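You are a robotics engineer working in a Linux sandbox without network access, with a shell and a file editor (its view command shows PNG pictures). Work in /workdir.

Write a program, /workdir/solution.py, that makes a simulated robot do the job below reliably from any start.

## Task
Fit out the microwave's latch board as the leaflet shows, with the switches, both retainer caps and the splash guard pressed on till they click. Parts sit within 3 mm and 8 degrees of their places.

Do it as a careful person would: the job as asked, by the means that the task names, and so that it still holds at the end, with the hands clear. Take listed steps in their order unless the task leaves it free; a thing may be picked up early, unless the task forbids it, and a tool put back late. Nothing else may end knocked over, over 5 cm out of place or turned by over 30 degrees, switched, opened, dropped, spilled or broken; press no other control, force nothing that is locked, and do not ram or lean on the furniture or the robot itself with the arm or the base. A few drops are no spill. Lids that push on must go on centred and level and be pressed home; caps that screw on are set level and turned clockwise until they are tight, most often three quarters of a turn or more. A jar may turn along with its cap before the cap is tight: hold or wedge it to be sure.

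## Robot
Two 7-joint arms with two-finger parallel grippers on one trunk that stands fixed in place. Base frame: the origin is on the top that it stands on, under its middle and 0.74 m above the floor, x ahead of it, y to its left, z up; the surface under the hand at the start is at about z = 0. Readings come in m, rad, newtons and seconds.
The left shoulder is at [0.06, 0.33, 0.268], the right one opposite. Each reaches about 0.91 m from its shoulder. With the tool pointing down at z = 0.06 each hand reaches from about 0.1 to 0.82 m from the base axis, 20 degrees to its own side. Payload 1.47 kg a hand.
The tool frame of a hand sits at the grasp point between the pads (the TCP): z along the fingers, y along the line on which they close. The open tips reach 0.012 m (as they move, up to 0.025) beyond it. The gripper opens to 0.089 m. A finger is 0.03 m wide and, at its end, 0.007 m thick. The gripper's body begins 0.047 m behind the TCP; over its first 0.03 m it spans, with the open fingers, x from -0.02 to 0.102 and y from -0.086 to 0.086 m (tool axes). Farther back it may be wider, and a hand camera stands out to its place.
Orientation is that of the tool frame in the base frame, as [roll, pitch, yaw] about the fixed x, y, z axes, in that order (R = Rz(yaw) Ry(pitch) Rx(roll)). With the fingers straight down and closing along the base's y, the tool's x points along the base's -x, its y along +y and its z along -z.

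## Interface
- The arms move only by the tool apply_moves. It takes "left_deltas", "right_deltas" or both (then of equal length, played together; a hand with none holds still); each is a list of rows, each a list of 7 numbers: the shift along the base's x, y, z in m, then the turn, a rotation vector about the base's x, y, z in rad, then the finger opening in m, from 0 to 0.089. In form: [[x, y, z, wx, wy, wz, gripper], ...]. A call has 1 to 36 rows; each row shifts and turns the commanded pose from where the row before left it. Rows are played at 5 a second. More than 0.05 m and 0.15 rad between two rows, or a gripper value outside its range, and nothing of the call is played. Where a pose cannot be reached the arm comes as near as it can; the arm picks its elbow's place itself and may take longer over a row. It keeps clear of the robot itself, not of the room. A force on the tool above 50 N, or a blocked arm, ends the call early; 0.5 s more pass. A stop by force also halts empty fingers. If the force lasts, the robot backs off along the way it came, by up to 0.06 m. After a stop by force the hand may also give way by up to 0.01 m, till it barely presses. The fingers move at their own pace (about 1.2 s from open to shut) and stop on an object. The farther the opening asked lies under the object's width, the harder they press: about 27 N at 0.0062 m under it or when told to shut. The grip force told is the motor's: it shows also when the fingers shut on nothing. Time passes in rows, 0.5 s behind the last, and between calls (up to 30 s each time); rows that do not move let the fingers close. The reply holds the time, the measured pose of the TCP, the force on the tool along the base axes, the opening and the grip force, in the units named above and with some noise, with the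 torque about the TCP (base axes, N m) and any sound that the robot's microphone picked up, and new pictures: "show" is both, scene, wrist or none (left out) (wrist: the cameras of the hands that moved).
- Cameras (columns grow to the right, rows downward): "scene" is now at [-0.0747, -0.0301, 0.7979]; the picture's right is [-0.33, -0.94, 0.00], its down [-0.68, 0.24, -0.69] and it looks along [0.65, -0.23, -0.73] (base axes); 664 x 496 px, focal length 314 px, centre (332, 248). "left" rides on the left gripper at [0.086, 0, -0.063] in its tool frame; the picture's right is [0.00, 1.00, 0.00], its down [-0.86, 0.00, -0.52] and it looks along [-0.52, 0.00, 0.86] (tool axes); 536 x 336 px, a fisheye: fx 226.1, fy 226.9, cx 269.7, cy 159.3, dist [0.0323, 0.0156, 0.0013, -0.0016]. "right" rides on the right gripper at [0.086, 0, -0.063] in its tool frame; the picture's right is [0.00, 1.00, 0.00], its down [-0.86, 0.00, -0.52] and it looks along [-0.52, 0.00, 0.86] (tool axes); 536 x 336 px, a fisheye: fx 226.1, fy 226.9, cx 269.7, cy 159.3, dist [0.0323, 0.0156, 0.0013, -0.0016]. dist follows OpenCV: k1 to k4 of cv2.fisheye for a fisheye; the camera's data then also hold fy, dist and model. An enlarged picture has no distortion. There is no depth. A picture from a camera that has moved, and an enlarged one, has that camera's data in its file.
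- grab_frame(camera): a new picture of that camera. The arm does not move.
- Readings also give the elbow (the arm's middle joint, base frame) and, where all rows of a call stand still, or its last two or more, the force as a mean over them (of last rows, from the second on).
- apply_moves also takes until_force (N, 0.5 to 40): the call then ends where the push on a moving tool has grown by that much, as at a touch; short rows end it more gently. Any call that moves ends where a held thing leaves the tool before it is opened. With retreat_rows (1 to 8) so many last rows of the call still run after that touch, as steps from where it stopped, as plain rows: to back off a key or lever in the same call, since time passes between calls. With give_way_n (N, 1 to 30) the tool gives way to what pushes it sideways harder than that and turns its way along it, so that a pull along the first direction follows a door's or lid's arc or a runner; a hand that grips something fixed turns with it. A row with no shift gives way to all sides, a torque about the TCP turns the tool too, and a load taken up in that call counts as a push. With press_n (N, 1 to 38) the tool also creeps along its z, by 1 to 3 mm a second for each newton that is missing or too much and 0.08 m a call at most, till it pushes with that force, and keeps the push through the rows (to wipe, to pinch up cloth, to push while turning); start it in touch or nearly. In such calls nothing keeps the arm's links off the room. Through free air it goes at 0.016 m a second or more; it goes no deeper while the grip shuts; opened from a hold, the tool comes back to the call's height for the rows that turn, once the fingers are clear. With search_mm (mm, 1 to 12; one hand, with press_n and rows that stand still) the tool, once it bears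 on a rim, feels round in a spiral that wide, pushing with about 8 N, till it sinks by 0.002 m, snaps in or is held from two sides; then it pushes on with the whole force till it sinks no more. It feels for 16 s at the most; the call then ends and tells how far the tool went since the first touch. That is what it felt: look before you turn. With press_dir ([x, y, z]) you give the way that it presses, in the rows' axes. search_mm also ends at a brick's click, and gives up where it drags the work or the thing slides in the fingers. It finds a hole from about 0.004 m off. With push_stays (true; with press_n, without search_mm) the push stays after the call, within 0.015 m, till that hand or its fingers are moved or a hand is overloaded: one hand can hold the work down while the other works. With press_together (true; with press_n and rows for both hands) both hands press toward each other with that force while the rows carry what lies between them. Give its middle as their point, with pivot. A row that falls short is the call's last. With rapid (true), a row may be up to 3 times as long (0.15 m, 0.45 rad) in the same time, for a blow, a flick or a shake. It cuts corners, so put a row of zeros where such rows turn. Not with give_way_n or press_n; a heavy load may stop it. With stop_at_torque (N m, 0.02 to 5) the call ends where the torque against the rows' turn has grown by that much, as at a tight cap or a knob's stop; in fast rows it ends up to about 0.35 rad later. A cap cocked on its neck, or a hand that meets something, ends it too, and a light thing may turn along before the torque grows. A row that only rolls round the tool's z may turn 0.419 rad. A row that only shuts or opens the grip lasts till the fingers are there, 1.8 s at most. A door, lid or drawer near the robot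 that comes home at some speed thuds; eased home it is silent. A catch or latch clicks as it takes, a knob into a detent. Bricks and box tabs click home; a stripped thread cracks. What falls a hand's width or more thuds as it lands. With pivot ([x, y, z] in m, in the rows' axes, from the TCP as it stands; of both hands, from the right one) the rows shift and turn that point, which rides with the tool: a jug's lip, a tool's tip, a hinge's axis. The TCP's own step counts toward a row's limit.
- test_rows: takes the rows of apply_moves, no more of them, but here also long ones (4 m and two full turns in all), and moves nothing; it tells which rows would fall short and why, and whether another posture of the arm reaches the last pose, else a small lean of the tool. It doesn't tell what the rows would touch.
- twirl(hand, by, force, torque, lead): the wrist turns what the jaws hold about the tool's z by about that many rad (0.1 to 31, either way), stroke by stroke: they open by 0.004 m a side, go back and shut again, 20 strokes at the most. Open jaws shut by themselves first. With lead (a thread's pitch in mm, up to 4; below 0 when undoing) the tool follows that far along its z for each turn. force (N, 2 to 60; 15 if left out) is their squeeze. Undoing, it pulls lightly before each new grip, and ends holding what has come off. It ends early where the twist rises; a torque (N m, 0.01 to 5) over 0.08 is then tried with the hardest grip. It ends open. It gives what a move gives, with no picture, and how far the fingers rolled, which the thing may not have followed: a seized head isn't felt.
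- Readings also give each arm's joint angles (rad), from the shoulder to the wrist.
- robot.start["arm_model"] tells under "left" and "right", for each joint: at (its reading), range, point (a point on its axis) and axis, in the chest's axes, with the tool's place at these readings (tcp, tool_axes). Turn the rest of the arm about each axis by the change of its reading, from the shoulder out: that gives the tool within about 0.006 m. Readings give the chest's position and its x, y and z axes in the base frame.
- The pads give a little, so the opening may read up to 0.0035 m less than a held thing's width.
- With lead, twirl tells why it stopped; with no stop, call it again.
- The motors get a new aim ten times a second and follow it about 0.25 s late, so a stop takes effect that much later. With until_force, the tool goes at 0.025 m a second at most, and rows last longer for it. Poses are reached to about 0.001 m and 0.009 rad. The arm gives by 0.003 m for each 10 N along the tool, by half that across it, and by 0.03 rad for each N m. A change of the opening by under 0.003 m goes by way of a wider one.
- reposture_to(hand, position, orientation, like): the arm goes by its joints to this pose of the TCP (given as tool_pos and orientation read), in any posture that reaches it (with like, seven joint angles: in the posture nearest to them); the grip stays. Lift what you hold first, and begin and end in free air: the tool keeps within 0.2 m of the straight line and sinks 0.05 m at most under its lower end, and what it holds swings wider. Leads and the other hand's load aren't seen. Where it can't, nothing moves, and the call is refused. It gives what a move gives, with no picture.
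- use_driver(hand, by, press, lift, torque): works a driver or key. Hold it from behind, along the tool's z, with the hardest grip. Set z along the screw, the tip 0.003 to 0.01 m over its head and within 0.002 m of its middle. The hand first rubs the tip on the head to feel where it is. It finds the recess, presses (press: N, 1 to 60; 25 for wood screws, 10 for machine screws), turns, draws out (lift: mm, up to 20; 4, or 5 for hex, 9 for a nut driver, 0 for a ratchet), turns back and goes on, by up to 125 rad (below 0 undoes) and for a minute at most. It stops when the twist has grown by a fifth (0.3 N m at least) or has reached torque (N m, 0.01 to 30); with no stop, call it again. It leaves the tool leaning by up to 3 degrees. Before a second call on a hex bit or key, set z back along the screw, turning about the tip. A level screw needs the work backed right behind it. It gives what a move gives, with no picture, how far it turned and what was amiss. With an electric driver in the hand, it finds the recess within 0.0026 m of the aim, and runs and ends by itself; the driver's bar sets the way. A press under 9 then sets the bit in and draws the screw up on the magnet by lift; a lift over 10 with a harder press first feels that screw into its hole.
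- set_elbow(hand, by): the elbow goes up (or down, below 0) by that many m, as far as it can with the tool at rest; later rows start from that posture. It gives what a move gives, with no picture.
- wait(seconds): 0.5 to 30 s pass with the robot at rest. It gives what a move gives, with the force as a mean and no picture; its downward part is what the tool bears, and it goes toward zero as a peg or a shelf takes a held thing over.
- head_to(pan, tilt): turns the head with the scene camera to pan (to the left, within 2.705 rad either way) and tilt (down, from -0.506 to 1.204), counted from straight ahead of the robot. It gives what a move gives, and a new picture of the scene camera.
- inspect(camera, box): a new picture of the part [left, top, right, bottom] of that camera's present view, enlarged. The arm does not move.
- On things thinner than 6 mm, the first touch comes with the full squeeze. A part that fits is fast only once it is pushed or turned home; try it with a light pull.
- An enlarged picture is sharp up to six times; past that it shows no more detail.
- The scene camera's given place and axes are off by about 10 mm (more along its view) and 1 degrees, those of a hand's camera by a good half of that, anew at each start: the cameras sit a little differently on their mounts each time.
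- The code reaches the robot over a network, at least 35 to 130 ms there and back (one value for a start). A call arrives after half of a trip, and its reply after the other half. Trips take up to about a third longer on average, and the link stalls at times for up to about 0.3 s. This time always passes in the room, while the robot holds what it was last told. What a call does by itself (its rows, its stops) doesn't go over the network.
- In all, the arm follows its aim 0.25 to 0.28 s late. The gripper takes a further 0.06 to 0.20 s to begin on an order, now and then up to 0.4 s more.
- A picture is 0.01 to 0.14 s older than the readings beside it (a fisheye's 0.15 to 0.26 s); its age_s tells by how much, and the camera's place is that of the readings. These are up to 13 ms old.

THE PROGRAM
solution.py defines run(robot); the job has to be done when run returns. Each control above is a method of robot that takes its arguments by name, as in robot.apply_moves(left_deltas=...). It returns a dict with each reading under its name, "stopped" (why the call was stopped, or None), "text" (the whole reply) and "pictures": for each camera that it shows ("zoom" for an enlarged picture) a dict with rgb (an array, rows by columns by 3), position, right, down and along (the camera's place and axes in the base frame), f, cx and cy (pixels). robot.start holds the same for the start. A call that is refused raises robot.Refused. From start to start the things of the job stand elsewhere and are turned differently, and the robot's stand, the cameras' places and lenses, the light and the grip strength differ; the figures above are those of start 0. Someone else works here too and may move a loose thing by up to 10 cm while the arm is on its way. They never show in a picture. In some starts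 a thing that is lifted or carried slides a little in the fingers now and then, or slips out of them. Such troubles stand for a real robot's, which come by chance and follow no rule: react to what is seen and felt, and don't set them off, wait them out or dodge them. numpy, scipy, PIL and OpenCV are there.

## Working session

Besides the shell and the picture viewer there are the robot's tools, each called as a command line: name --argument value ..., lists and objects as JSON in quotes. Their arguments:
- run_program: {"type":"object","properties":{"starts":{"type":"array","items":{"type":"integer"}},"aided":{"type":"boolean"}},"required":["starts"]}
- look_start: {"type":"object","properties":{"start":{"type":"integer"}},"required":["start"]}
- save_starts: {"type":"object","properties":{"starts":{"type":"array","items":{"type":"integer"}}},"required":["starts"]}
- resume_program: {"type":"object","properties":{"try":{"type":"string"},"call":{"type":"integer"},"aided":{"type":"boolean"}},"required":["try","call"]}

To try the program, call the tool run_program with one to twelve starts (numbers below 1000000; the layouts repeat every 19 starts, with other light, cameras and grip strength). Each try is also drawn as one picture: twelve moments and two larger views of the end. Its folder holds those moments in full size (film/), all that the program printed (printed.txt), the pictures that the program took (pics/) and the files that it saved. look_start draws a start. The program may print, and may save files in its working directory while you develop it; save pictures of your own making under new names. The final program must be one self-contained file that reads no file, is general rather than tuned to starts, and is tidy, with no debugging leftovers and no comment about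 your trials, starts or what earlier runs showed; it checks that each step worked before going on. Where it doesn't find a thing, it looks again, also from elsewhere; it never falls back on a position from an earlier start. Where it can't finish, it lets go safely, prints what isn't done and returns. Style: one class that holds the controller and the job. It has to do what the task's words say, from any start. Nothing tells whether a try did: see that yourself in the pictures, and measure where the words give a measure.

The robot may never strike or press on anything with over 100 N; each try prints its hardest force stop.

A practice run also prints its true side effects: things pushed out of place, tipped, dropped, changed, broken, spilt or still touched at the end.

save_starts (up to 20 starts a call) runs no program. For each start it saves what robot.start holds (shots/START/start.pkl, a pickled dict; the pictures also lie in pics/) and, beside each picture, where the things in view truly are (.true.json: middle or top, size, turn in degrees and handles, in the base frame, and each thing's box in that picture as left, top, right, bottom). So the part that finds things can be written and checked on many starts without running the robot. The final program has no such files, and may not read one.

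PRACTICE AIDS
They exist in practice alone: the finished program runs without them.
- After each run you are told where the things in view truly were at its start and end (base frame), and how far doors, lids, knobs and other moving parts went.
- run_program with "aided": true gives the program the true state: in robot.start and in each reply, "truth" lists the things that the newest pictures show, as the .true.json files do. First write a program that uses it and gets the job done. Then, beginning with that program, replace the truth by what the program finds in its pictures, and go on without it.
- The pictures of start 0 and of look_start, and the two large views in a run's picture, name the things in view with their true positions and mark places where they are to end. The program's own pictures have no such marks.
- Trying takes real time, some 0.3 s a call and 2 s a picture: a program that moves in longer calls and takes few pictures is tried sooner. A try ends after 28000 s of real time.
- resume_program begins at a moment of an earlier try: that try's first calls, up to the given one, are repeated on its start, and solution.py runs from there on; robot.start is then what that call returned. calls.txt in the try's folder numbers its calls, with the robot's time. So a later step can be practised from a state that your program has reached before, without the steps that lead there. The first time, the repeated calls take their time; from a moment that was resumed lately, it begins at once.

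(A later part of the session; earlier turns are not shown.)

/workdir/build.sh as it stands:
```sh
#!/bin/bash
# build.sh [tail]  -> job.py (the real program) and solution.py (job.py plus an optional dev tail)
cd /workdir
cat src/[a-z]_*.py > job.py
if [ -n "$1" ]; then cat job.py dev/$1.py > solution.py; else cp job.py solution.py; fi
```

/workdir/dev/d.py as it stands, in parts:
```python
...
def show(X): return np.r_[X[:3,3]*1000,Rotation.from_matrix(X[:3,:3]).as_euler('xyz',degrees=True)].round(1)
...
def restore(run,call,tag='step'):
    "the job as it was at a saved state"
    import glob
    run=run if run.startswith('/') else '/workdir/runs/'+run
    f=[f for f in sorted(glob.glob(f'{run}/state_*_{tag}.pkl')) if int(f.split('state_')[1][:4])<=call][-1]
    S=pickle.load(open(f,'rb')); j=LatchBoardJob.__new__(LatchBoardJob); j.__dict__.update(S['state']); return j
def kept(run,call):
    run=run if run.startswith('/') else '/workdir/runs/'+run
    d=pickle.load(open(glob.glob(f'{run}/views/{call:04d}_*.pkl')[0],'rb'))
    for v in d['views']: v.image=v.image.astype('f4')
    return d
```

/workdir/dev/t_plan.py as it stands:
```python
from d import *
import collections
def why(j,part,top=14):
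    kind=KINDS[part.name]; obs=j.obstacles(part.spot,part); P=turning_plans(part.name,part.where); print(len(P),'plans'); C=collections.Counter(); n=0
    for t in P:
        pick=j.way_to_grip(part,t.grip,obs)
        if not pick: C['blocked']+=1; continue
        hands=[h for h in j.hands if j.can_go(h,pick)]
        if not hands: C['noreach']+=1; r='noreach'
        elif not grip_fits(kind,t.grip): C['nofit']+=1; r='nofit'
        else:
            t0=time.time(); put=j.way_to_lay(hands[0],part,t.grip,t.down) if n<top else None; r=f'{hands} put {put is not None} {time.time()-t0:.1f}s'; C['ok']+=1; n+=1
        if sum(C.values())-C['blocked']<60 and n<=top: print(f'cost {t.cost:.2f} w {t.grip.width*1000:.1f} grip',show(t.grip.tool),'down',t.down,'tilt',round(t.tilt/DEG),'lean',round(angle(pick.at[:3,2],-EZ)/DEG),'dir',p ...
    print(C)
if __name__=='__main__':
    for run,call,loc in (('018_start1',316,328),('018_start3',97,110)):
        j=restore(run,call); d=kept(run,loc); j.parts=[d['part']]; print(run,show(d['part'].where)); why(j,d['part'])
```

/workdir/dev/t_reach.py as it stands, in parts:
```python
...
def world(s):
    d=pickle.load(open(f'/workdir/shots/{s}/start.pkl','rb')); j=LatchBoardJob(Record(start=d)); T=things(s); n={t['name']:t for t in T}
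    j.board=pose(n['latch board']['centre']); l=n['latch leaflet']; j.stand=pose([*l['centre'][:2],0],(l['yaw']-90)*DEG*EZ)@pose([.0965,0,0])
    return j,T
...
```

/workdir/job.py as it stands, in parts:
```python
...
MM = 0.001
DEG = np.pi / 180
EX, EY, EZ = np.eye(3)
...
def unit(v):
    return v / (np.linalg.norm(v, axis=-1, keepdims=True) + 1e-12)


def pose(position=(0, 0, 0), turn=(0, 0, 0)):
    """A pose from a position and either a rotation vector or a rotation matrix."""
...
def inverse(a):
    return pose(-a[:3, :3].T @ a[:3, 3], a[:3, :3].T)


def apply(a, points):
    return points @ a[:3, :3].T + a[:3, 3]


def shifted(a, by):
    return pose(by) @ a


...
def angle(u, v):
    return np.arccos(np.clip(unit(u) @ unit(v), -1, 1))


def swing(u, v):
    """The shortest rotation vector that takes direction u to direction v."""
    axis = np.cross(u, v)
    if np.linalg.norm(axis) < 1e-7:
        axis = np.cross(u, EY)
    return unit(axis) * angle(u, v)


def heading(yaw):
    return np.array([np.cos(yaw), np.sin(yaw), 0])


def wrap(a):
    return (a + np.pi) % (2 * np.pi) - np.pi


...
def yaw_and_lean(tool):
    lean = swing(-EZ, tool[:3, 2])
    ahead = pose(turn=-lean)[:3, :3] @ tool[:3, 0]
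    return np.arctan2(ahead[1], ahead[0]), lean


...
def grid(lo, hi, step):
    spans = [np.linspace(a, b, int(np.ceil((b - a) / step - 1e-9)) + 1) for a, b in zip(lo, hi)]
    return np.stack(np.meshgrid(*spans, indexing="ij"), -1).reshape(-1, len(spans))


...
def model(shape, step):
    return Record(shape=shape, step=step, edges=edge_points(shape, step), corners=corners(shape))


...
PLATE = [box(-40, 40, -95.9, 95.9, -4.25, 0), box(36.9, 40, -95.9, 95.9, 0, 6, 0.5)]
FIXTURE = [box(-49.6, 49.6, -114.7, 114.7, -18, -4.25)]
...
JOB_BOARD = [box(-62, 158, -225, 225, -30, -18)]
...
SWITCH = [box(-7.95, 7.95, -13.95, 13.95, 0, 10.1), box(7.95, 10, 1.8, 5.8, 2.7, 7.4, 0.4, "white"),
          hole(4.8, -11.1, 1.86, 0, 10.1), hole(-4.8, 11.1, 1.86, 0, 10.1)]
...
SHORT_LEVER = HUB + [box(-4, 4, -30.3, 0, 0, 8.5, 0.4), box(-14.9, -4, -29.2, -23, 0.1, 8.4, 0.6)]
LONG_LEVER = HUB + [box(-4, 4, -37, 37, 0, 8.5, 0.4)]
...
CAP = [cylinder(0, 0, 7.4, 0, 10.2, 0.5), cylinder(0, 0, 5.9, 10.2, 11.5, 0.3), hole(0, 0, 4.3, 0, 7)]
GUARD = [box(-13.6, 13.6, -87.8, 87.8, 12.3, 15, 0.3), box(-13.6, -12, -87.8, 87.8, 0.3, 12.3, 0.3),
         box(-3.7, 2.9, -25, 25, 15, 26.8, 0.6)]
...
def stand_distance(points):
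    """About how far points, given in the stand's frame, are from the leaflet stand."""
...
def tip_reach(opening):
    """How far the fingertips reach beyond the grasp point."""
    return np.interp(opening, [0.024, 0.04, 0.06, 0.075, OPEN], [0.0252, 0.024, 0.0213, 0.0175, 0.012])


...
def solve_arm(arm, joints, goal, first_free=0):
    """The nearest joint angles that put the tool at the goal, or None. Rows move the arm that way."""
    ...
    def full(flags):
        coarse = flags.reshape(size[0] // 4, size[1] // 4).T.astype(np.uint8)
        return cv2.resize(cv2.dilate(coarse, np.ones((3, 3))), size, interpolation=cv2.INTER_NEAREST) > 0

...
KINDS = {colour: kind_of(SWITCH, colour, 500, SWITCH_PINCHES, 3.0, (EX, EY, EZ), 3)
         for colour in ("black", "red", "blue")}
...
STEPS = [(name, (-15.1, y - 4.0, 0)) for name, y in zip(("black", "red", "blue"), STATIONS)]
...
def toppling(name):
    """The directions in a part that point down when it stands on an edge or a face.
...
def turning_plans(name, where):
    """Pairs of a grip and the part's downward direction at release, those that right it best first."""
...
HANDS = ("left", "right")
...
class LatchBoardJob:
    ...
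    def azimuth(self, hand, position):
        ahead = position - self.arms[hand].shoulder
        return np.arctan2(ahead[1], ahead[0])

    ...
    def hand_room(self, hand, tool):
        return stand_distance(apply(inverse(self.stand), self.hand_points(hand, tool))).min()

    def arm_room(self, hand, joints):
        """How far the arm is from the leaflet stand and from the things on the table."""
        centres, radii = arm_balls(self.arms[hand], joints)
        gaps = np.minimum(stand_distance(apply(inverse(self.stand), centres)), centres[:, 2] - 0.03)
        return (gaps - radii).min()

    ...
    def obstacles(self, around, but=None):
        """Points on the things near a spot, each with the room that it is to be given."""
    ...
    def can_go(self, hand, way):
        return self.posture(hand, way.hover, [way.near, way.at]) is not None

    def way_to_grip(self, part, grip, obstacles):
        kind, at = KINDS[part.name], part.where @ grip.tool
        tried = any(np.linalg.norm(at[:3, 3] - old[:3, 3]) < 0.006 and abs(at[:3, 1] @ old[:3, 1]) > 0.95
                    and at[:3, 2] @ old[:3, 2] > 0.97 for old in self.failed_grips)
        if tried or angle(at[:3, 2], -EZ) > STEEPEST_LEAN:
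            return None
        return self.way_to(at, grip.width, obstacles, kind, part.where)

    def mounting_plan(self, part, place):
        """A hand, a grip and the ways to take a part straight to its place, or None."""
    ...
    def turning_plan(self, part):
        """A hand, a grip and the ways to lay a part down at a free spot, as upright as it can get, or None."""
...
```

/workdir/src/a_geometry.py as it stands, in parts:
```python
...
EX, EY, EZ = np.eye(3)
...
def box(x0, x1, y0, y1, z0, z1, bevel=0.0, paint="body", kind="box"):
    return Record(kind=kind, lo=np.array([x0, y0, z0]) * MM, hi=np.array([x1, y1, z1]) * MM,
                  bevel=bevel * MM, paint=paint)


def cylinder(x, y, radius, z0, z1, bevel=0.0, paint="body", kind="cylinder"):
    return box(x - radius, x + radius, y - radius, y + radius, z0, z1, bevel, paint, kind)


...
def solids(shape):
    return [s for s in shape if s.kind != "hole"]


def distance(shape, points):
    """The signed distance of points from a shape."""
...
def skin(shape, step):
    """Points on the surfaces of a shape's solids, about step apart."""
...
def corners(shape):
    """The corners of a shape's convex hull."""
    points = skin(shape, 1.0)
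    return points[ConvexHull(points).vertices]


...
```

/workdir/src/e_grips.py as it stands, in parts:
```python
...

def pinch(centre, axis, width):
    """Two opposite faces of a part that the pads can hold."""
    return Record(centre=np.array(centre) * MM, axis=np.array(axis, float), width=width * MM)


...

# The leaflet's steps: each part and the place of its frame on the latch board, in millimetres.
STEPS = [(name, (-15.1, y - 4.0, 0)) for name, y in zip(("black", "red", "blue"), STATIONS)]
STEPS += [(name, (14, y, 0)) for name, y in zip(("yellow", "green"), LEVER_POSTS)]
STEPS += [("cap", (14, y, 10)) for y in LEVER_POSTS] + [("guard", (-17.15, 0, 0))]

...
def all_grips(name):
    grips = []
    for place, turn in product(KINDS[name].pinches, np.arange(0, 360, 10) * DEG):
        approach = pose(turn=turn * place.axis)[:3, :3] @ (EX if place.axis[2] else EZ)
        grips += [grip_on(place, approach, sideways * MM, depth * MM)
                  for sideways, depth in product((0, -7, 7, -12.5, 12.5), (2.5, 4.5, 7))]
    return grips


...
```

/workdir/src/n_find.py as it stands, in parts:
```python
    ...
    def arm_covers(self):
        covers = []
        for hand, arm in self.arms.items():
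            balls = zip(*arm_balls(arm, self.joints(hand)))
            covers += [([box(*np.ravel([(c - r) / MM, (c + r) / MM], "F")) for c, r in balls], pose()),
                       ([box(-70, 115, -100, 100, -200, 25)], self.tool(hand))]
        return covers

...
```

View /tmp/a.png

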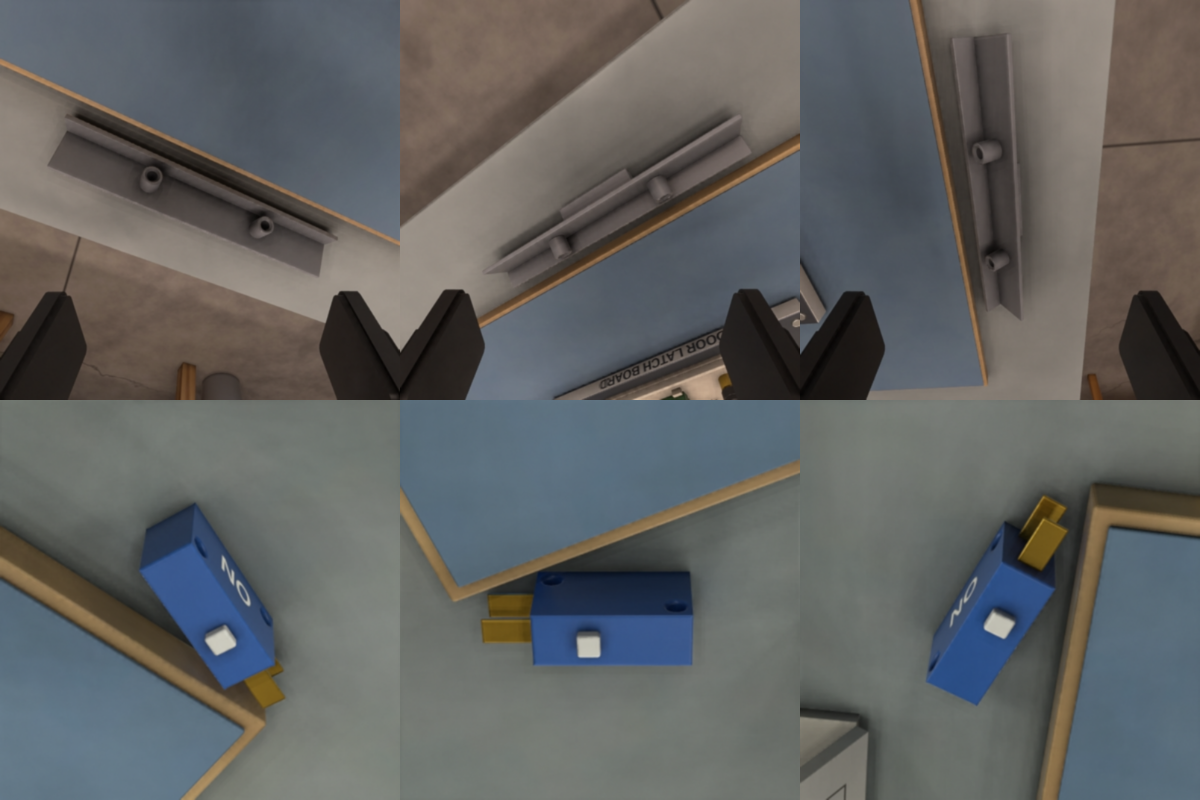

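```bash
cd /workdir/dev && cat > t_plan2.py <<'E'
from d import *
j=restore('018_start3',97); d=kept('018_start3',110); part=d['part']; j.parts=[part]
print('stand',show(j.stand),'board',show(j.board),'edge',show(j.table_edge))
for h in HANDS: print(h,j.arms[h].limits.T)
obs=j.obstacles(part.spot,part)
for t in turning_plans('blue',part.where)[:80]:
    way=j.way_to_grip(part,t.grip,obs)
    if not way: continue
    print('grip',show(way.at),'hover z',way.hover[2,3])
    for hand in HANDS:
        arm=j.arms[hand]; goal=way.hover; ahead=j.azimuth(hand,goal[:3,3]); spin=wrap(yaw_and_lean(goal)[0]-ahead)
        q=solve_arm(arm,[-arm.side*ahead,.1,0,2.2,0,.85,arm.side*spin],goal)
        print('  ',hand,'hand room',[round(j.hand_room(hand,T)*1000) for T in(way.hover,way.near,way.at)],'spin',round(spin,2),q)
        sw=np.array([1,0,-1,0,0,0,0])
        while q is not None and q[0]<1.8:
            a=solve_arm(arm,q,way.near); b=None if a is None else solve_arm(arm,a,way.at)
            print('      ',q,b,[round(j.arm_room(hand,x)*1000) for x in (q-.25*sw,q,a,b) if x is not None])
            q=solve_arm(arm,q+.3*sw,goal,first_free=1)
    if t.cost>.7: break
E
python t_plan2.py 2>&1 | grep -v Warn; cat t_reach.py t_turn.py
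```

```text
stand [259.1  -2.7   0.1   0.   -0.   -0.2] board [352.1  40.1  30.1   0.   -0.    0.1] edge [605.1  40.4   0.1   0.   -0.    0.1]
left [[-3.05 -2.02 -3.05 -0.05 -3.05 -1.66 -3.05]
 [ 3.05  2.06  3.05  3.16  3.05  3.11  3.05]]
right [[-3.05 -2.02 -3.05 -0.05 -3.05 -1.66 -3.05]
 [ 3.05  2.06  3.05  3.16  3.05  3.11  3.05]]
grip [265.5 249.4  27.8 179.8   0.1 157.6] hover z 0.09075149553043521
   left hand room [8, 0, 0] spin 3.12 None
   right hand room [8, 0, 0] spin 1.52 [ 1.23  0.63  0.    1.57 -0.    0.94 -1.52]
       [ 1.23  0.63  0.    1.57 -0.    0.94 -1.52] [ 1.23  0.73 -0.    1.59 -0.    0.82 -1.52] [46, 45, 39, 36]
       [ 1.53  0.66 -0.38  1.56  0.28  0.97 -1.69] [ 1.51  0.77 -0.35  1.58  0.32  0.85 -1.71] [42, 45, 39, 29]
grip [265.5 249.4  29.8 179.8   0.1 157.6] hover z 0.0927514797105404
   left hand room [9, 0, 0] spin 3.12 None
   right hand room [9, 0, 0] spin 1.52 [ 1.23  0.63  0.    1.56 -0.    0.95 -1.52]
       [ 1.23  0.63  0.    1.56 -0.    0.95 -1.52] [ 1.23  0.73 -0.    1.59 -0.    0.82 -1.52] [46, 45, 39, 37]
       [ 1.53  0.66 -0.38  1.56  0.28  0.97 -1.69] [ 1.51  0.76 -0.35  1.58  0.32  0.85 -1.71] [42, 46, 40, 30]
grip [268.8 248.1  29.6 179.8  -9.9 157.6] hover z 0.09262717658214535
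   left hand room [12, 0, 0] spin 3.13 None
   right hand room [12, 0, 0] spin 1.53 [ 1.16  0.63  0.01  1.57  0.21  0.96 -1.71]
       [ 1.16  0.63  0.01  1.57  0.21  0.96 -1.71] [ 1.16  0.73  0.01  1.59  0.22  0.83 -1.73] [47, 45, 39, 36]
       [ 1.46  0.67 -0.38  1.55  0.48  1.02 -1.86] [ 1.45  0.77 -0.35  1.57  0.53  0.9  -1.91] [42, 44, 38, 36]
       [ 1.76  0.81 -0.82  1.52  0.82  1.16 -2.03] [ 1.74  0.91 -0.76  1.54  0.89  1.06 -2.08] [34, 42, 37, 35]
import sys; sys.path.insert(0,'/workdir')
from job import *
import pickle,json,glob,time
np.set_printoptions(precision=2,suppress=True,linewidth=200)
def things(s):
    T=[]
    for f in sorted(glob.glob(f'/workdir/shots/{s}/pics/*.true.json')):
        for t in json.load(open(f))['things']:
            if not any(t['name']==u['name'] and t['centre']==u['centre'] for u in T): T.append(t)
    return T
def world(s):
    d=pickle.load(open(f'/workdir/shots/{s}/start.pkl','rb')); j=LatchBoardJob(Record(start=d)); T=things(s); n={t['name']:t for t in T}
    j.board=pose(n['latch board']['centre']); l=n['latch leaflet']; j.stand=pose([*l['centre'][:2],0],(l['yaw']-90)*DEG*EZ)@pose([.0965,0,0])
    return j,T
if __name__=='__main__':
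  for s in range(19):
    j,T=world(s); out=[]; t0=time.time()
    for t in T:
        if t['name'] in('latch leaflet','latch job board') or 'shirt' in t['name']: continue
        c=np.array(t['centre']); r=''
        for h in HANDS:
            n=sum(j.posture(h,tool_pose([c[0],c[1],.11],y),[tool_pose([c[0],c[1],z],y) for z in(.07,c[2]+.02)]) is not None for y in np.arange(6)*60*DEG)
            r+=f'{h[0]}{n}'
        out.append(t['name'][:5]+':'+r)
    print(s,j.board[:2,3],' '.join(out),round(time.time()-t0,1),[round(j.arm_room(h,j.joints(h))*1000) for h in HANDS])
from d import *
for name,K in KINDS.items():
    if name in('red','blue'): continue
    t=time.time(); G=all_grips(name); t1=time.time(); D,R,T=toppling(name); print(name,len(G),len(D),len(K.points),round(t1-t,1),round(time.time()-t1,1),K.mass*1000)
    S=[]
    for r in R:
        if all(angle(r,s)>.15 for s,_ in S) and not (K.round and any(abs(r[2]-s[2])<.1 for s,_ in S)): S.append((r,(R@r>.985).mean()))
    for r,share in S:
        X=pose(turn=swing(r,-EZ))
        if K.round and abs(X[2,2])<.99:
            across=unit(np.cross(X[:3,2],EZ)); X=pose(X[:3,3],np.array([across,np.cross(X[:3,2],across),X[:3,2]]).T)
        X[2,3]-=apply(X,K.model.corners)[:,2].min(); t=time.time(); P=[p for p in turning_plans(name,X) if grip_fits(K,p.grip)]
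        if not P: print('   rest',r,round(share,2),'NONE'); continue
        p=P[0]; print('   rest',r,f"{share:.2f} tilt {angle(r,-EZ)/DEG:.0f} -> {p.tilt/DEG:.0f} w={p.grip.width*1000:.1f} lean {angle((X@p.grip.tool)[:3,2],-EZ)/DEG:.0f},{angle(p.down,p.grip.tool[:3,2])/DEG:.0f} fall {angle(p.down,p.rest)/DEG:.0f} side {abs(p.down@p.grip.tool[:3,1]):.2f} weak {p.grip.weakness:.2f} n={len(P)} t={time.time()-t:.1f}")
```

```bash
cd /workdir/dev && cat > t_lay.py <<'E'
from t_reach import *
import matplotlib; matplotlib.use('Agg')
import matplotlib.pyplot as plt
fig,ax=plt.subplots(1,2,figsize=(16,8))
col={'black':'k','red':'r','blue':'b','yellow':'y','green':'g','cap':'m','guard':'c'}
for s in range(19):
    j,T=world(s); B=j.board[:3,3]
    print(s,B[:2],'stand',(j.stand[:2,3]-B[:2]).round(3), len(T))
    for t in T:
        c=np.array(t['centre']); k=[n for n in col if n in t['name']]
        if s==0: print(t)
        if not k: continue
        for a,o in zip(ax,(B,0*B)): a.plot(-(c[1]-o[1]),c[0]-o[0],'o',color=col[k[0]]); a.text(-(c[1]-o[1]),c[0]-o[0],str(s),fontsize=7)
ax[0].plot([-.225,.225,.225,-.225,-.225],[-.062,-.062,.158,.158,-.062]); ax[0].plot([-.115,.115,.115,-.115,-.115],[-.05,-.05,.05,.05,-.05])
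ax[1].plot([-.33,.33],[.06,.06],'k+')
for a in ax: a.set_aspect('equal'); a.grid()
plt.tight_layout(); plt.savefig('/tmp/a.png',dpi=85)
E
python t_lay.py
```

```text
Traceback (most recent call last):
  File "/workdir/dev/t_lay.py", line 2, in <module>
    import matplotlib; matplotlib.use('Agg')
    ^^^^^^^^^^^^^^^^^
ModuleNotFoundError: No module named 'matplotlib'
```

View /tmp/a.png

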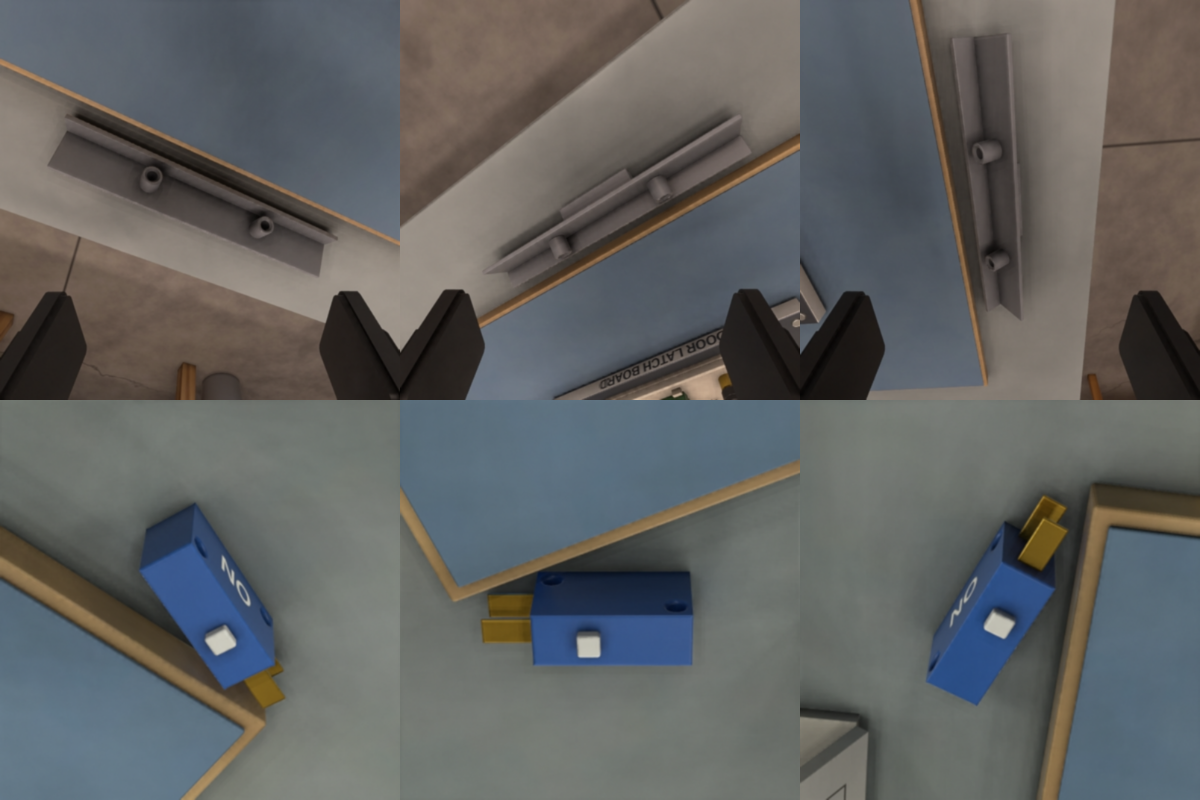

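```bash
cd /workdir/dev && cat > t_lay.py <<'E'
from t_reach import *
col={'black':(0,0,0),'red':(0,0,255),'blue':(255,0,0),'yellow':(0,190,220),'green':(0,160,0),'cap':(255,0,255),'guard':(150,150,0)}
im=np.full((560,1200,3),255,'u1'); P=lambda p:(int(600-p[1]*1200),int(330-p[0]*1200))
for s in range(19):
    j,T=world(s); B=j.board[:3,3]
    print(s,B[:2],'stand',(j.stand[:2,3]-B[:2]).round(3)*1000, len(T))
    for t in T:
        c=np.array(t['centre']); k=[n for n in list(col)[::-1] if n in t['name']]
        if s==0: print(t)
        if not k: continue
        cv2.circle(im,P(c-B),5,col[k[0]],-1); cv2.putText(im,str(s),P(c-B-[0,.005,0]),0,.35,(0,0,0))
cv2.rectangle(im,P((-.062,-.225)),P((.158,.225)),(0,0,0)); cv2.rectangle(im,P((-.05,-.115)),P((.05,.115)),(0,0,0))
cv2.imwrite('/tmp/a.png',im)
E
python t_lay.py
```

```text
0 [ 0.4  -0.11] stand [ -82. -126.] 11
{'name': 'yellow switch lever', 'centre': [0.513, -0.346, 0.013], 'size': [0.037, 0.022, 0.01], 'yaw': 127.0, 'tilt': 29, 'foot_top_z': [0.0, 0.027], 'box': [42, 150, 51, 158]}
{'name': 'green switch lever', 'centre': [0.533, 0.094, 0.017], 'size': [0.074, 0.022, 0.01], 'yaw': -178.0, 'tilt': 0, 'foot_top_z': [0.012, 0.022], 'box': [227, 140, 245, 182]}
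{'name': 'black door switch', 'centre': [0.604, -0.098, 0.005], 'size': [0.037, 0.018, 0.01], 'yaw': 47.0, 'tilt': 0, 'foot_top_z': [0.0, 0.01], 'box': [136, 180, 155, 196]}
{'name': 'red door switch', 'centre': [0.458, -0.271, 0.017], 'size': [0.037, 0.018, 0.01], 'yaw': -44.0, 'tilt': 0, 'foot_top_z': [0.012, 0.022], 'box': [50, 118, 62, 138]}
{'name': 'blue door switch', 'centre': [0.417, 0.18, 0.005], 'size': [0.037, 0.018, 0.01], 'yaw': -8.0, 'tilt': 0, 'foot_top_z': [0.0, 0.01], 'box': [288, 73, 304, 100]}
{'name': 'black retainer cap', 'centre': [0.605, 0.034, 0.006], 'size': [0.015, 0.015, 0.011], 'yaw': 104.0, 'tilt': 180, 'foot_top_z': [0.0, 0.011], 'box': [204, 188, 214, 198]}
{'name': 'black retainer cap', 'centre': [0.455, 0.048, 0.018], 'size': [0.015, 0.015, 0.011], 'yaw': 106.0, 'tilt': 0, 'foot_top_z': [0.012, 0.023], 'box': [197, 110, 208, 122]}
{'name': 'splash guard', 'centre': [0.496, -0.09, 0.026], 'size': [0.176, 0.027, 0.027], 'yaw': -84.0, 'tilt': 0, 'foot_top_z': [0.012, 0.039], 'box': [89, 131, 178, 158]}
{'name': 'latch leaflet', 'centre': [0.224, -0.234, 0.133], 'size': [0.42, 0.193, 0.265], 'yaw': 89.0, 'tilt': 0, 'foot_top_z': [0.0, 0.265], 'box': [5, -108, 188, 72]}
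{'name': 'latch board', 'centre': [0.402, -0.11, 0.03], 'size': [0.23, 0.1, 0.035], 'yaw': 90.0, 'tilt': 0, 'foot_top_z': [0.012, 0.047], 'box': [43, 45, 182, 129]}
{'name': 'latch job board', 'centre': [0.45, -0.11, 0.006], 'size': [0.45, 0.22, 0.012], 'yaw': 90.0, 'tilt': 0, 'foot_top_z': [0.0, 0.012], 'box': [15, 31, 254, 174]}
1 [0.35 0.04] stand [-93. -40.] 11
2 [ 0.4  -0.21] stand [-82. -81.] 11
3 [0.35 0.04] stand [-94. -40.] 11
4 [0.35 0.14] stand [ -96. -120.] 11
5 [0.35 0.04] stand [-87. -63.] 11
6 [ 0.4  -0.11] stand [-83. -36.] 11
7 [0.35 0.04] stand [-88. -34.] 11
8 [0.35 0.04] stand [-97. -45.] 11
9 [ 0.4  -0.11] stand [ -85. -143.] 11
10 [0.35 0.04] stand [-87. -39.] 11
11 [ 0.4  -0.26] stand [ -86. -103.] 11
12 [0.35 0.14] stand [ -90. -160.] 11
13 [ 0.4  -0.11] stand [-87. -67.] 11
14 [0.35 0.04] stand [-86. -48.] 11
15 [0.35 0.04] stand [-94.  -3.] 11
16 [ 0.4  -0.21] stand [ -84. -111.] 11
17 [ 0.4  -0.21] stand [-86. -90.] 11
18 [0.35 0.14] stand [ -87. -107.] 11
```

View /tmp/a.png

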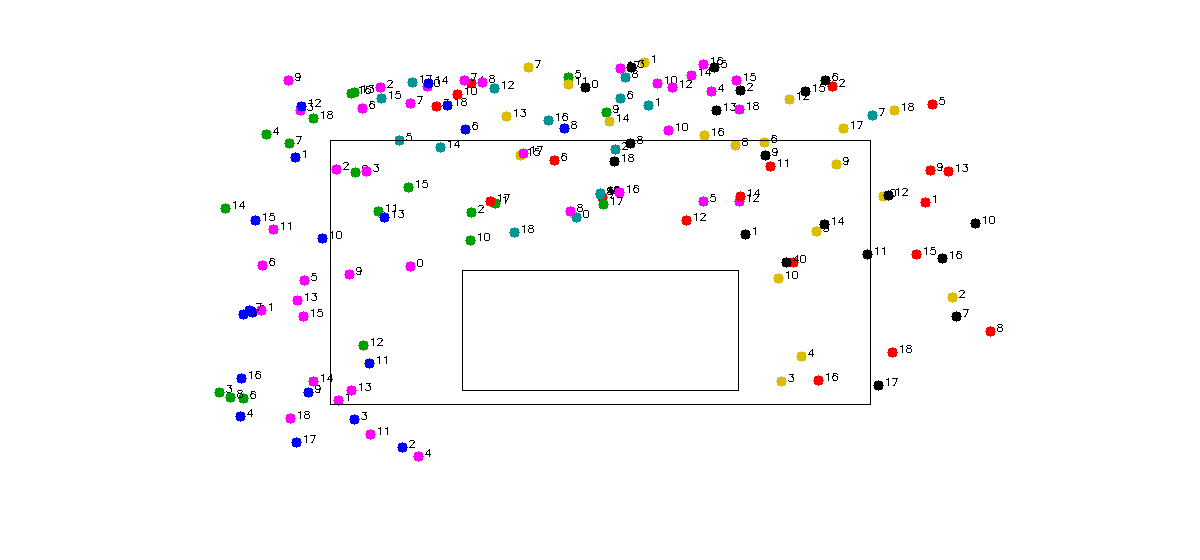

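```bash
cd /workdir/dev && cat > t_cover.py <<'E'
"random rest poses -> is there a chain of plans?"
import os; os.environ['OMP_NUM_THREADS']=os.environ['OPENBLAS_NUM_THREADS']='1'
from t_reach import *
from d import show
import warnings; warnings.simplefilter('ignore')
from scipy.optimize import minimize
W=[world(s) for s in range(19)]
SP={'guard':[],'other':[]}
for j,T in W:
    for t in T:
        if 'latch' not in t['name']: SP['guard' if 'guard' in t['name'] else 'other'].append(np.array(t['centre'])-j.board[:3,3])
def settle(kind,X,board):
    P=kind.points[::max(1,len(kind.points)//500)]; P=np.vstack([P,kind.model.corners])
    def drop(X):
        p=apply(inverse(board),apply(X,P)); g=np.full(len(p),-.03)
        for s in JOB_BOARD+FIXTURE[:1]+PLATE: g=np.where(((p[:,:2]>s.lo[:2])&(p[:,:2]<s.hi[:2])).all(1),np.maximum(g,s.hi[2]),g)
        return shifted(X,(g-p[:,2]).max()*EZ)
    X=drop(X); h=lambda X:apply(X,kind.mass)[2]
    for step in [.05]*30+[.015]*10+[.004]*6:
        c=pose(apply(X,kind.mass)); ax=[heading(a) for a in np.arange(12)*np.pi/6+np.random.rand()]+[s*unit(X[:3,k]*[1,1,0]) for k in range(3) for s in(1,-1)]
        Y=min((drop(c@pose(turn=step*a)@inverse(c)@X) for a in ax),key=h)
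        if h(Y)<h(X): X=Y
    return X
def case(seed,name=None):
    rng=np.random.default_rng(seed); np.random.seed(seed); j,_=W[rng.integers(19)]; name=name or ['blue','blue','yellow','green','cap','guard'][seed%6]; kind=KINDS[name]
    j.hands=sorted(HANDS,key=lambda h:np.linalg.norm(j.arms[h].shoulder-j.board[:3,3])); j.table_edge=j.board@pose([.253,0,-.03]); j.failed_grips=[]
    k=[n for n,_ in STEPS].index(name)
    j.mounted=[Record(name=n,where=j.board@pose(np.array(p)*MM)) for n,p in STEPS[:k]]
    while True:
        S=SP['guard' if name=='guard' else 'other']; p=j.board[:3,3]+S[rng.integers(len(S))]+rng.normal(0,.015,3)
        D,R,_=toppling(name); down=-EZ if rng.random()<.4 else R[rng.integers(len(R))]
        X=pose(p,(rng.normal(0,.3)+np.pi*rng.integers(2) if name=='guard' else rng.uniform(-np.pi,np.pi))*EZ)@pose(turn=swing(down,-EZ))@inverse(kind.middle)
        X=settle(kind,X,j.board); pts=apply(X,kind.points); b=apply(inverse(j.board),pts)
        if stand_distance(apply(inverse(j.stand),pts)).min()>.015 and b[:,0].max()<.245 and (np.abs(b[:,:2])>[.06,.125]).any(1).all(): return j,name,STEPS[k][1],X
def rest_part(name,X):
    kind=KINDS[name]
    if kind.round and abs(X[2,2])<.99:
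        across=unit(np.cross(X[:3,2],EZ)); X=pose(X[:3,3],np.array([across,np.cross(X[:3,2],across),X[:3,2]]).T)
    return Record(name=name,where=X,spot=apply(X,kind.middle[:3,3]),colour=kind.colour)
def chain(seed):
    j,name,place,X=case(seed); t=time.time(); first=X; out=''
    for n in range(6):
        part=rest_part(name,X); j.parts=[part]
        if j.mounting_plan(part,place): out+='M'; break
        plan=j.turning_plan(part)
        if not plan: out+='-FAIL'; break
        out+=f'T{plan.grip.width*1000:.0f} '; X=settle(KINDS[name],plan.put.at@inverse(plan.grip.tool),j.board)
    else: out+='-LOOP'
    return seed,name,out,time.time()-t,show(inverse(j.board)@first),round(angle(first[:3,2],EZ)/DEG),j.board[:2,3]
if __name__=='__main__':
    from multiprocessing import Pool
    seeds=range(*map(int,sys.argv[1].split(':'))) if ':' in sys.argv[1] else list(map(int,sys.argv[1:])); R=[]
    with Pool(2) as P:
        for r in P.imap_unordered(chain,seeds):
            R.append(r)
            if '-' in r[2] or r[2].count('T')>2 or r[3]>30 or len(seeds)<40: print(r[0],r[1],r[2],f'{r[3]:.0f}s',r[4],'tilt',r[5],r[6],flush=True)
    print(len(R),'cases; failed',sum('-' in r[2] for r in R),'turns',np.bincount([r[2].count('T') for r in R]),'mean time',np.mean([r[3] for r in R]).round(1))
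E
time timeout 560 python t_cover.py 0:240
```

```text
8 yellow T14 T14 T14 M 5s [-82.3 265.7 -20.2 177.6  -0.2 -44.9] tilt 178 [ 0.4  -0.11]
12 blue -FAIL 2s [-89.3 162.1 -30.    0.    0.  -97. ] tilt 0 [ 0.4  -0.26]
143 guard -FAIL 11s [ 189.7 -225.8   -9.9  180.   -50.    -2.3] tilt 130 [ 0.4  -0.21]
137 guard T2 T3 M 44s [ 164.2   33.6   -3.2 -180.     0.9    3.9] tilt 179 [ 0.4  -0.11]
188 yellow -FAIL 1s [-70.1 216.5 -10.3 161.1  -9.8  45. ] tilt 159 [0.35 0.04]
167 guard T2 T3 M 62s [ 144.9   -1.6    8.8 -180.     0.    20.8] tilt 180 [0.35 0.04]
240 cases; failed 3 turns [114  82  43   1] mean time 2.0
real	5m0.764s
user	9m48.992s
sys	0m0.632s
```

```bash
cd /workdir && python - <<'E'
import re
s=open('src/e_grips.py').read()
a=s.index('def pinch('); b=s.index('# The leaflet')
new='''def pinch(centre, axis, width, weakness=0.0):
    """Two opposite faces of a part that the pads can hold."""
    return Record(centre=np.array(centre) * MM, axis=np.array(axis, float), width=width * MM, weakness=weakness)


def grip_on(place, approach, sideways=0.0, depth=0.0):
    """The tool's pose in the part's frame, with the pinch so far off the pad's middle and behind its tip."""
    turn = np.array([np.cross(place.axis, approach), place.axis, approach]).T
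    weakness = place.weakness + 0.1 * abs(sideways) / 0.012 + 0.2 * max(0, 1 - depth / 0.006)
    return Record(tool=pose(place.centre, turn) @ pose([-sideways, 0, depth - tip_reach(place.width)]),
                  width=place.width, weakness=weakness)


def both_ways(places):
    return [Record(**{**vars(p), "axis": sign * p.axis}) for p in places for sign in (1, -1)]


def kind_of(shape, colour, area, pinches, depth, snaps=True, flips=(), alike=0, same=0, is_round=False):
    """A kind of part. It is mounted by its first pinch (a round one by any level pinch), so deep behind the tips.

    Half turns about the flips' axes are easily mistaken: the first ones keep the outline alike, or all the same.
    """
    body = [s for s in solids(shape) if s.paint == "body"]
    hull = corners(body)
    size = np.linalg.norm(np.ptp(hull, axis=0))
    middle = pose((hull.max(0) + hull.min(0)) / 2)
    turns = [middle @ pose(turn=np.pi * axis) @ inverse(middle) for axis in (0 * EX, *flips)]
    inner = grid(hull.min(0), hull.max(0), MM)
    mounting = [p for p in pinches if p.axis[2] == 0] if is_round else pinches[:1]
    return Record(
        model=model(shape, 0.7 * MM + size / 75), hull=hull, lumps=[corners([s]) for s in body],
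        points=skin(shape, 1.5 * MM + size / 100), size=size, middle=middle, colour=colour, area=area * MM ** 2,
        thinnest=MM + size / 35, mass=inner[distance(shape, inner) <= 0].mean(0), round=is_round, snaps=snaps,
        flips=turns, alike=turns[:alike + 1], same=turns[:same + 1], pinches=both_ways(pinches),
        mounting=[grip_on(p, -EZ, 0, depth * MM) for p in both_ways(mounting)],
        bounds=[block(hull.min(0) - 2.5 * MM, hull.max(0) + 2.5 * MM)])


SWITCH_PINCHES = [pinch((1, 2, 5.05), EX, 17.95), pinch((1, 7, 5.05), EX, 17.95), pinch((0, 4.4, 5.05), EY, 36.75),
                  pinch((0, 0, 5.05), EZ, 10.1), pinch((0, 8, 5.05), EZ, 10.1)]
SWITCH_PINCHES += [pinch((x, y, 5.05), EZ, 10.1, 0.5) for x, y in product((-6, 6), (-11, 0, 11))]
SWITCH_PINCHES += [pinch((1, 3.8, z), EX, 17.95, 0.5) for z in (3, 7.1)] + [pinch((0, -10, 5.05), EX, 15.9, 0.5)]
SHORT_PINCHES = [pinch((0, 0, 4.75), EX, 14.1), pinch((0, -11.6, 4.5), EY, 37.35), pinch((0, 0, 4.75), EZ, 9.5),
                 pinch((-5.45, -26.1, 4.25), EX, 18.9), pinch((0, -25, 4.25), EZ, 8.5),
                 pinch((-10, -26.1, 4.25), EY, 6.2, 0.5), pinch((0, -15, 4.25), EX, 8, 0.5)]
SHORT_PINCHES += [pinch((0, 0, z), EX, 14.1, 0.5) for z in (2, 7.5)]
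LONG_PINCHES = [pinch((0, 0, 4.75), EX, 14.1), pinch((0, 0, 4.25), EY, 74), pinch((0, 0, 4.75), EZ, 9.5)]
LONG_PINCHES += [p for y in (-33, 33) for p in (pinch((-5.4, y, 4.25), EX, 18.8), pinch((0, y, 4.25), EZ, 8.5, 0.7))]
CAP_PINCHES = [pinch((0, 0, 5.5), heading(a * DEG), 14.8) for a in range(0, 180, 20)] + [pinch((0, 0, 5.75), EZ, 11.5)]
GUARD_PINCHES = [pinch((-0.4, 0, 21), EX, 6.6), pinch((0, 0, 13.65), EX, 27.2), pinch((9, 0, 13.65), EZ, 2.7),
                 pinch((-12.8, 0, 5), EX, 1.6), pinch((-0.4, 0, 21), EY, 50),
                 pinch((0.3, 0, 6.6), unit(np.array([26.9, 0, 13.4])), 31.2, 0.6)]
GUARD_PINCHES += [pinch((-0.55, y, 4), EY, 11.1, 0.7) for y in (-36, 36)]
KINDS = {colour: kind_of(SWITCH, colour, 500, SWITCH_PINCHES, 3.0, flips=(EX, EY, EZ), alike=3)
         for colour in ("black", "red", "blue")}
KINDS.update(yellow=kind_of(SHORT_LEVER, "yellow", 450, SHORT_PINCHES, 2.7, snaps=False),
             green=kind_of(LONG_LEVER, "green", 1000, LONG_PINCHES, 2.7, snaps=False, flips=(EX,), alike=1, same=1),
             cap=kind_of(CAP, "black", 210, CAP_PINCHES, 3.0, flips=(EX,), alike=1, is_round=True),
             guard=kind_of(GUARD, "grey", 5500, GUARD_PINCHES, 4.0, flips=(EZ,)))

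'''
s=s[:a]+new+s[b:]
s=s.replace('''approach = pose(turn=turn * place.axis)[:3, :3] @ (EX if place.axis[2] else EZ)''','''approach = pose(turn=turn * place.axis)[:3, :3] @ (EY if place.axis[2] else EZ)''')
s=s.replace('''("cap", (14, y, 10))''','''("cap", (14, y, 10.7))''')
open('src/e_grips.py','w').write(s)
s=open('src/a_geometry.py').read()
s=s.replace('''def cylinder(x,''','''def block(lo, hi):
    """A box between two corners that are given in metres."""
    return box(*np.ravel([lo, hi], "F") / MM)


def cylinder(x,''')
open('src/a_geometry.py','w').write(s)
s=open('src/n_find.py').read()
s=s.replace('''box(*np.ravel([(c - r) / MM, (c + r) / MM], "F"))''','''block(c - r, c + r)''')
open('src/n_find.py','w').write(s)
E
./build.sh trace; cd dev; cat > t_why.py <<'E'
from t_cover import *
from t_plan import why
for seed in map(int,sys.argv[1:]):
    j,name,place,X=case(seed); part=rest_part(name,X); j.parts=[part]; print('#####',seed,name,show(X),'stand',show(j.stand)); why(j,part,3)
    obs=j.obstacles(part.spot,part)
    for g in KINDS[name].mounting[:2]:
        w=j.way_to_grip(part,g,obs); print('mount grip',w and [(h,j.can_go(h,w),[round(j.hand_room(h,T)*1000) for T in(w.hover,w.at)]) for h in HANDS])
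E
python t_plan.py 2>&1 | grep -v noreach\$ | cut -c1-170 | head -40; python t_cover.py 12 143 188; python t_why.py 12 188 | cut -c1-170 | awk 'NR<8||/Counter|mount|###/'
```

```text
/workdir/dev/t_plan.py:17: UserWarning: Gimbal lock detected. Setting third angle to zero since it is not possible to uniquely determine all angles.
  j=restore(run,call); d=kept(run,loc); j.parts=[d['part']]; print(run,show(d['part'].where)); why(j,d['part'])
018_start1 [528.5   0.1  20.3 179.8 -49.6  -0.8]
890 plans
Counter({'noreach': 288, 'blocked': 279, 'nofit': 279, 'ok': 44})
018_start3 [ 280.1  238.7    8.   110.5  -89.8 -132.9]
936 plans
Counter({'blocked': 751, 'noreach': 141, 'ok': 44})
12 blue -FAIL 6s [-89.3 162.1 -30.    0.    0.  -97. ] tilt 0 [ 0.4  -0.26]
188 yellow -FAIL 8s [-70.1 216.5 -10.3 161.1  -9.8  45. ] tilt 159 [0.35 0.04]
143 guard T11 T50 M 31s [ 189.7 -225.8   -9.9  180.   -50.    -2.3] tilt 130 [ 0.4  -0.21]
3 cases; failed 2 turns [2 0 1] mean time 14.7
##### 12 blue [312.7 -97.9   0.    0.    0.  -97. ] stand [ 316.5 -362.7    0.     0.     0.    -1. ]
214 plans
cost 0.12 w 17.9 grip [  1.    2.   27.8 180.    0.   90. ] down [-0. -0. -1.] tilt 0 lean 0 dir [ 0. -0. -1.] noreach
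cost 0.12 w 17.9 grip [  1.    2.   27.8 180.    0.  -90. ] down [-0. -0. -1.] tilt 0 lean 0 dir [ 0. -0. -1.] noreach
cost 0.12 w 17.9 grip [  1.    7.   27.8 180.    0.   90. ] down [-0. -0. -1.] tilt 0 lean 0 dir [ 0. -0. -1.] noreach
cost 0.12 w 17.9 grip [  1.    7.   27.8 180.    0.  -90. ] down [-0. -0. -1.] tilt 0 lean 0 dir [ 0. -0. -1.] noreach
cost 0.18 w 17.9 grip [  1.    9.   27.8 180.    0.   90. ] down [-0. -0. -1.] tilt 0 lean 0 dir [ 0. -0. -1.] noreach
Counter({'noreach': 133, 'blocked': 81})
mount grip [('left', False, [9, 0]), ('right', False, [9, 0])]
mount grip [('left', False, [9, 0]), ('right', False, [9, 0])]
##### 188 yellow [281.9 256.5  19.7 161.1  -9.8  45. ] stand [254.5  -5.    0.    0.    0.    0. ]
Counter({'blocked': 505, 'noreach': 231})
mount grip None
mount grip None
```

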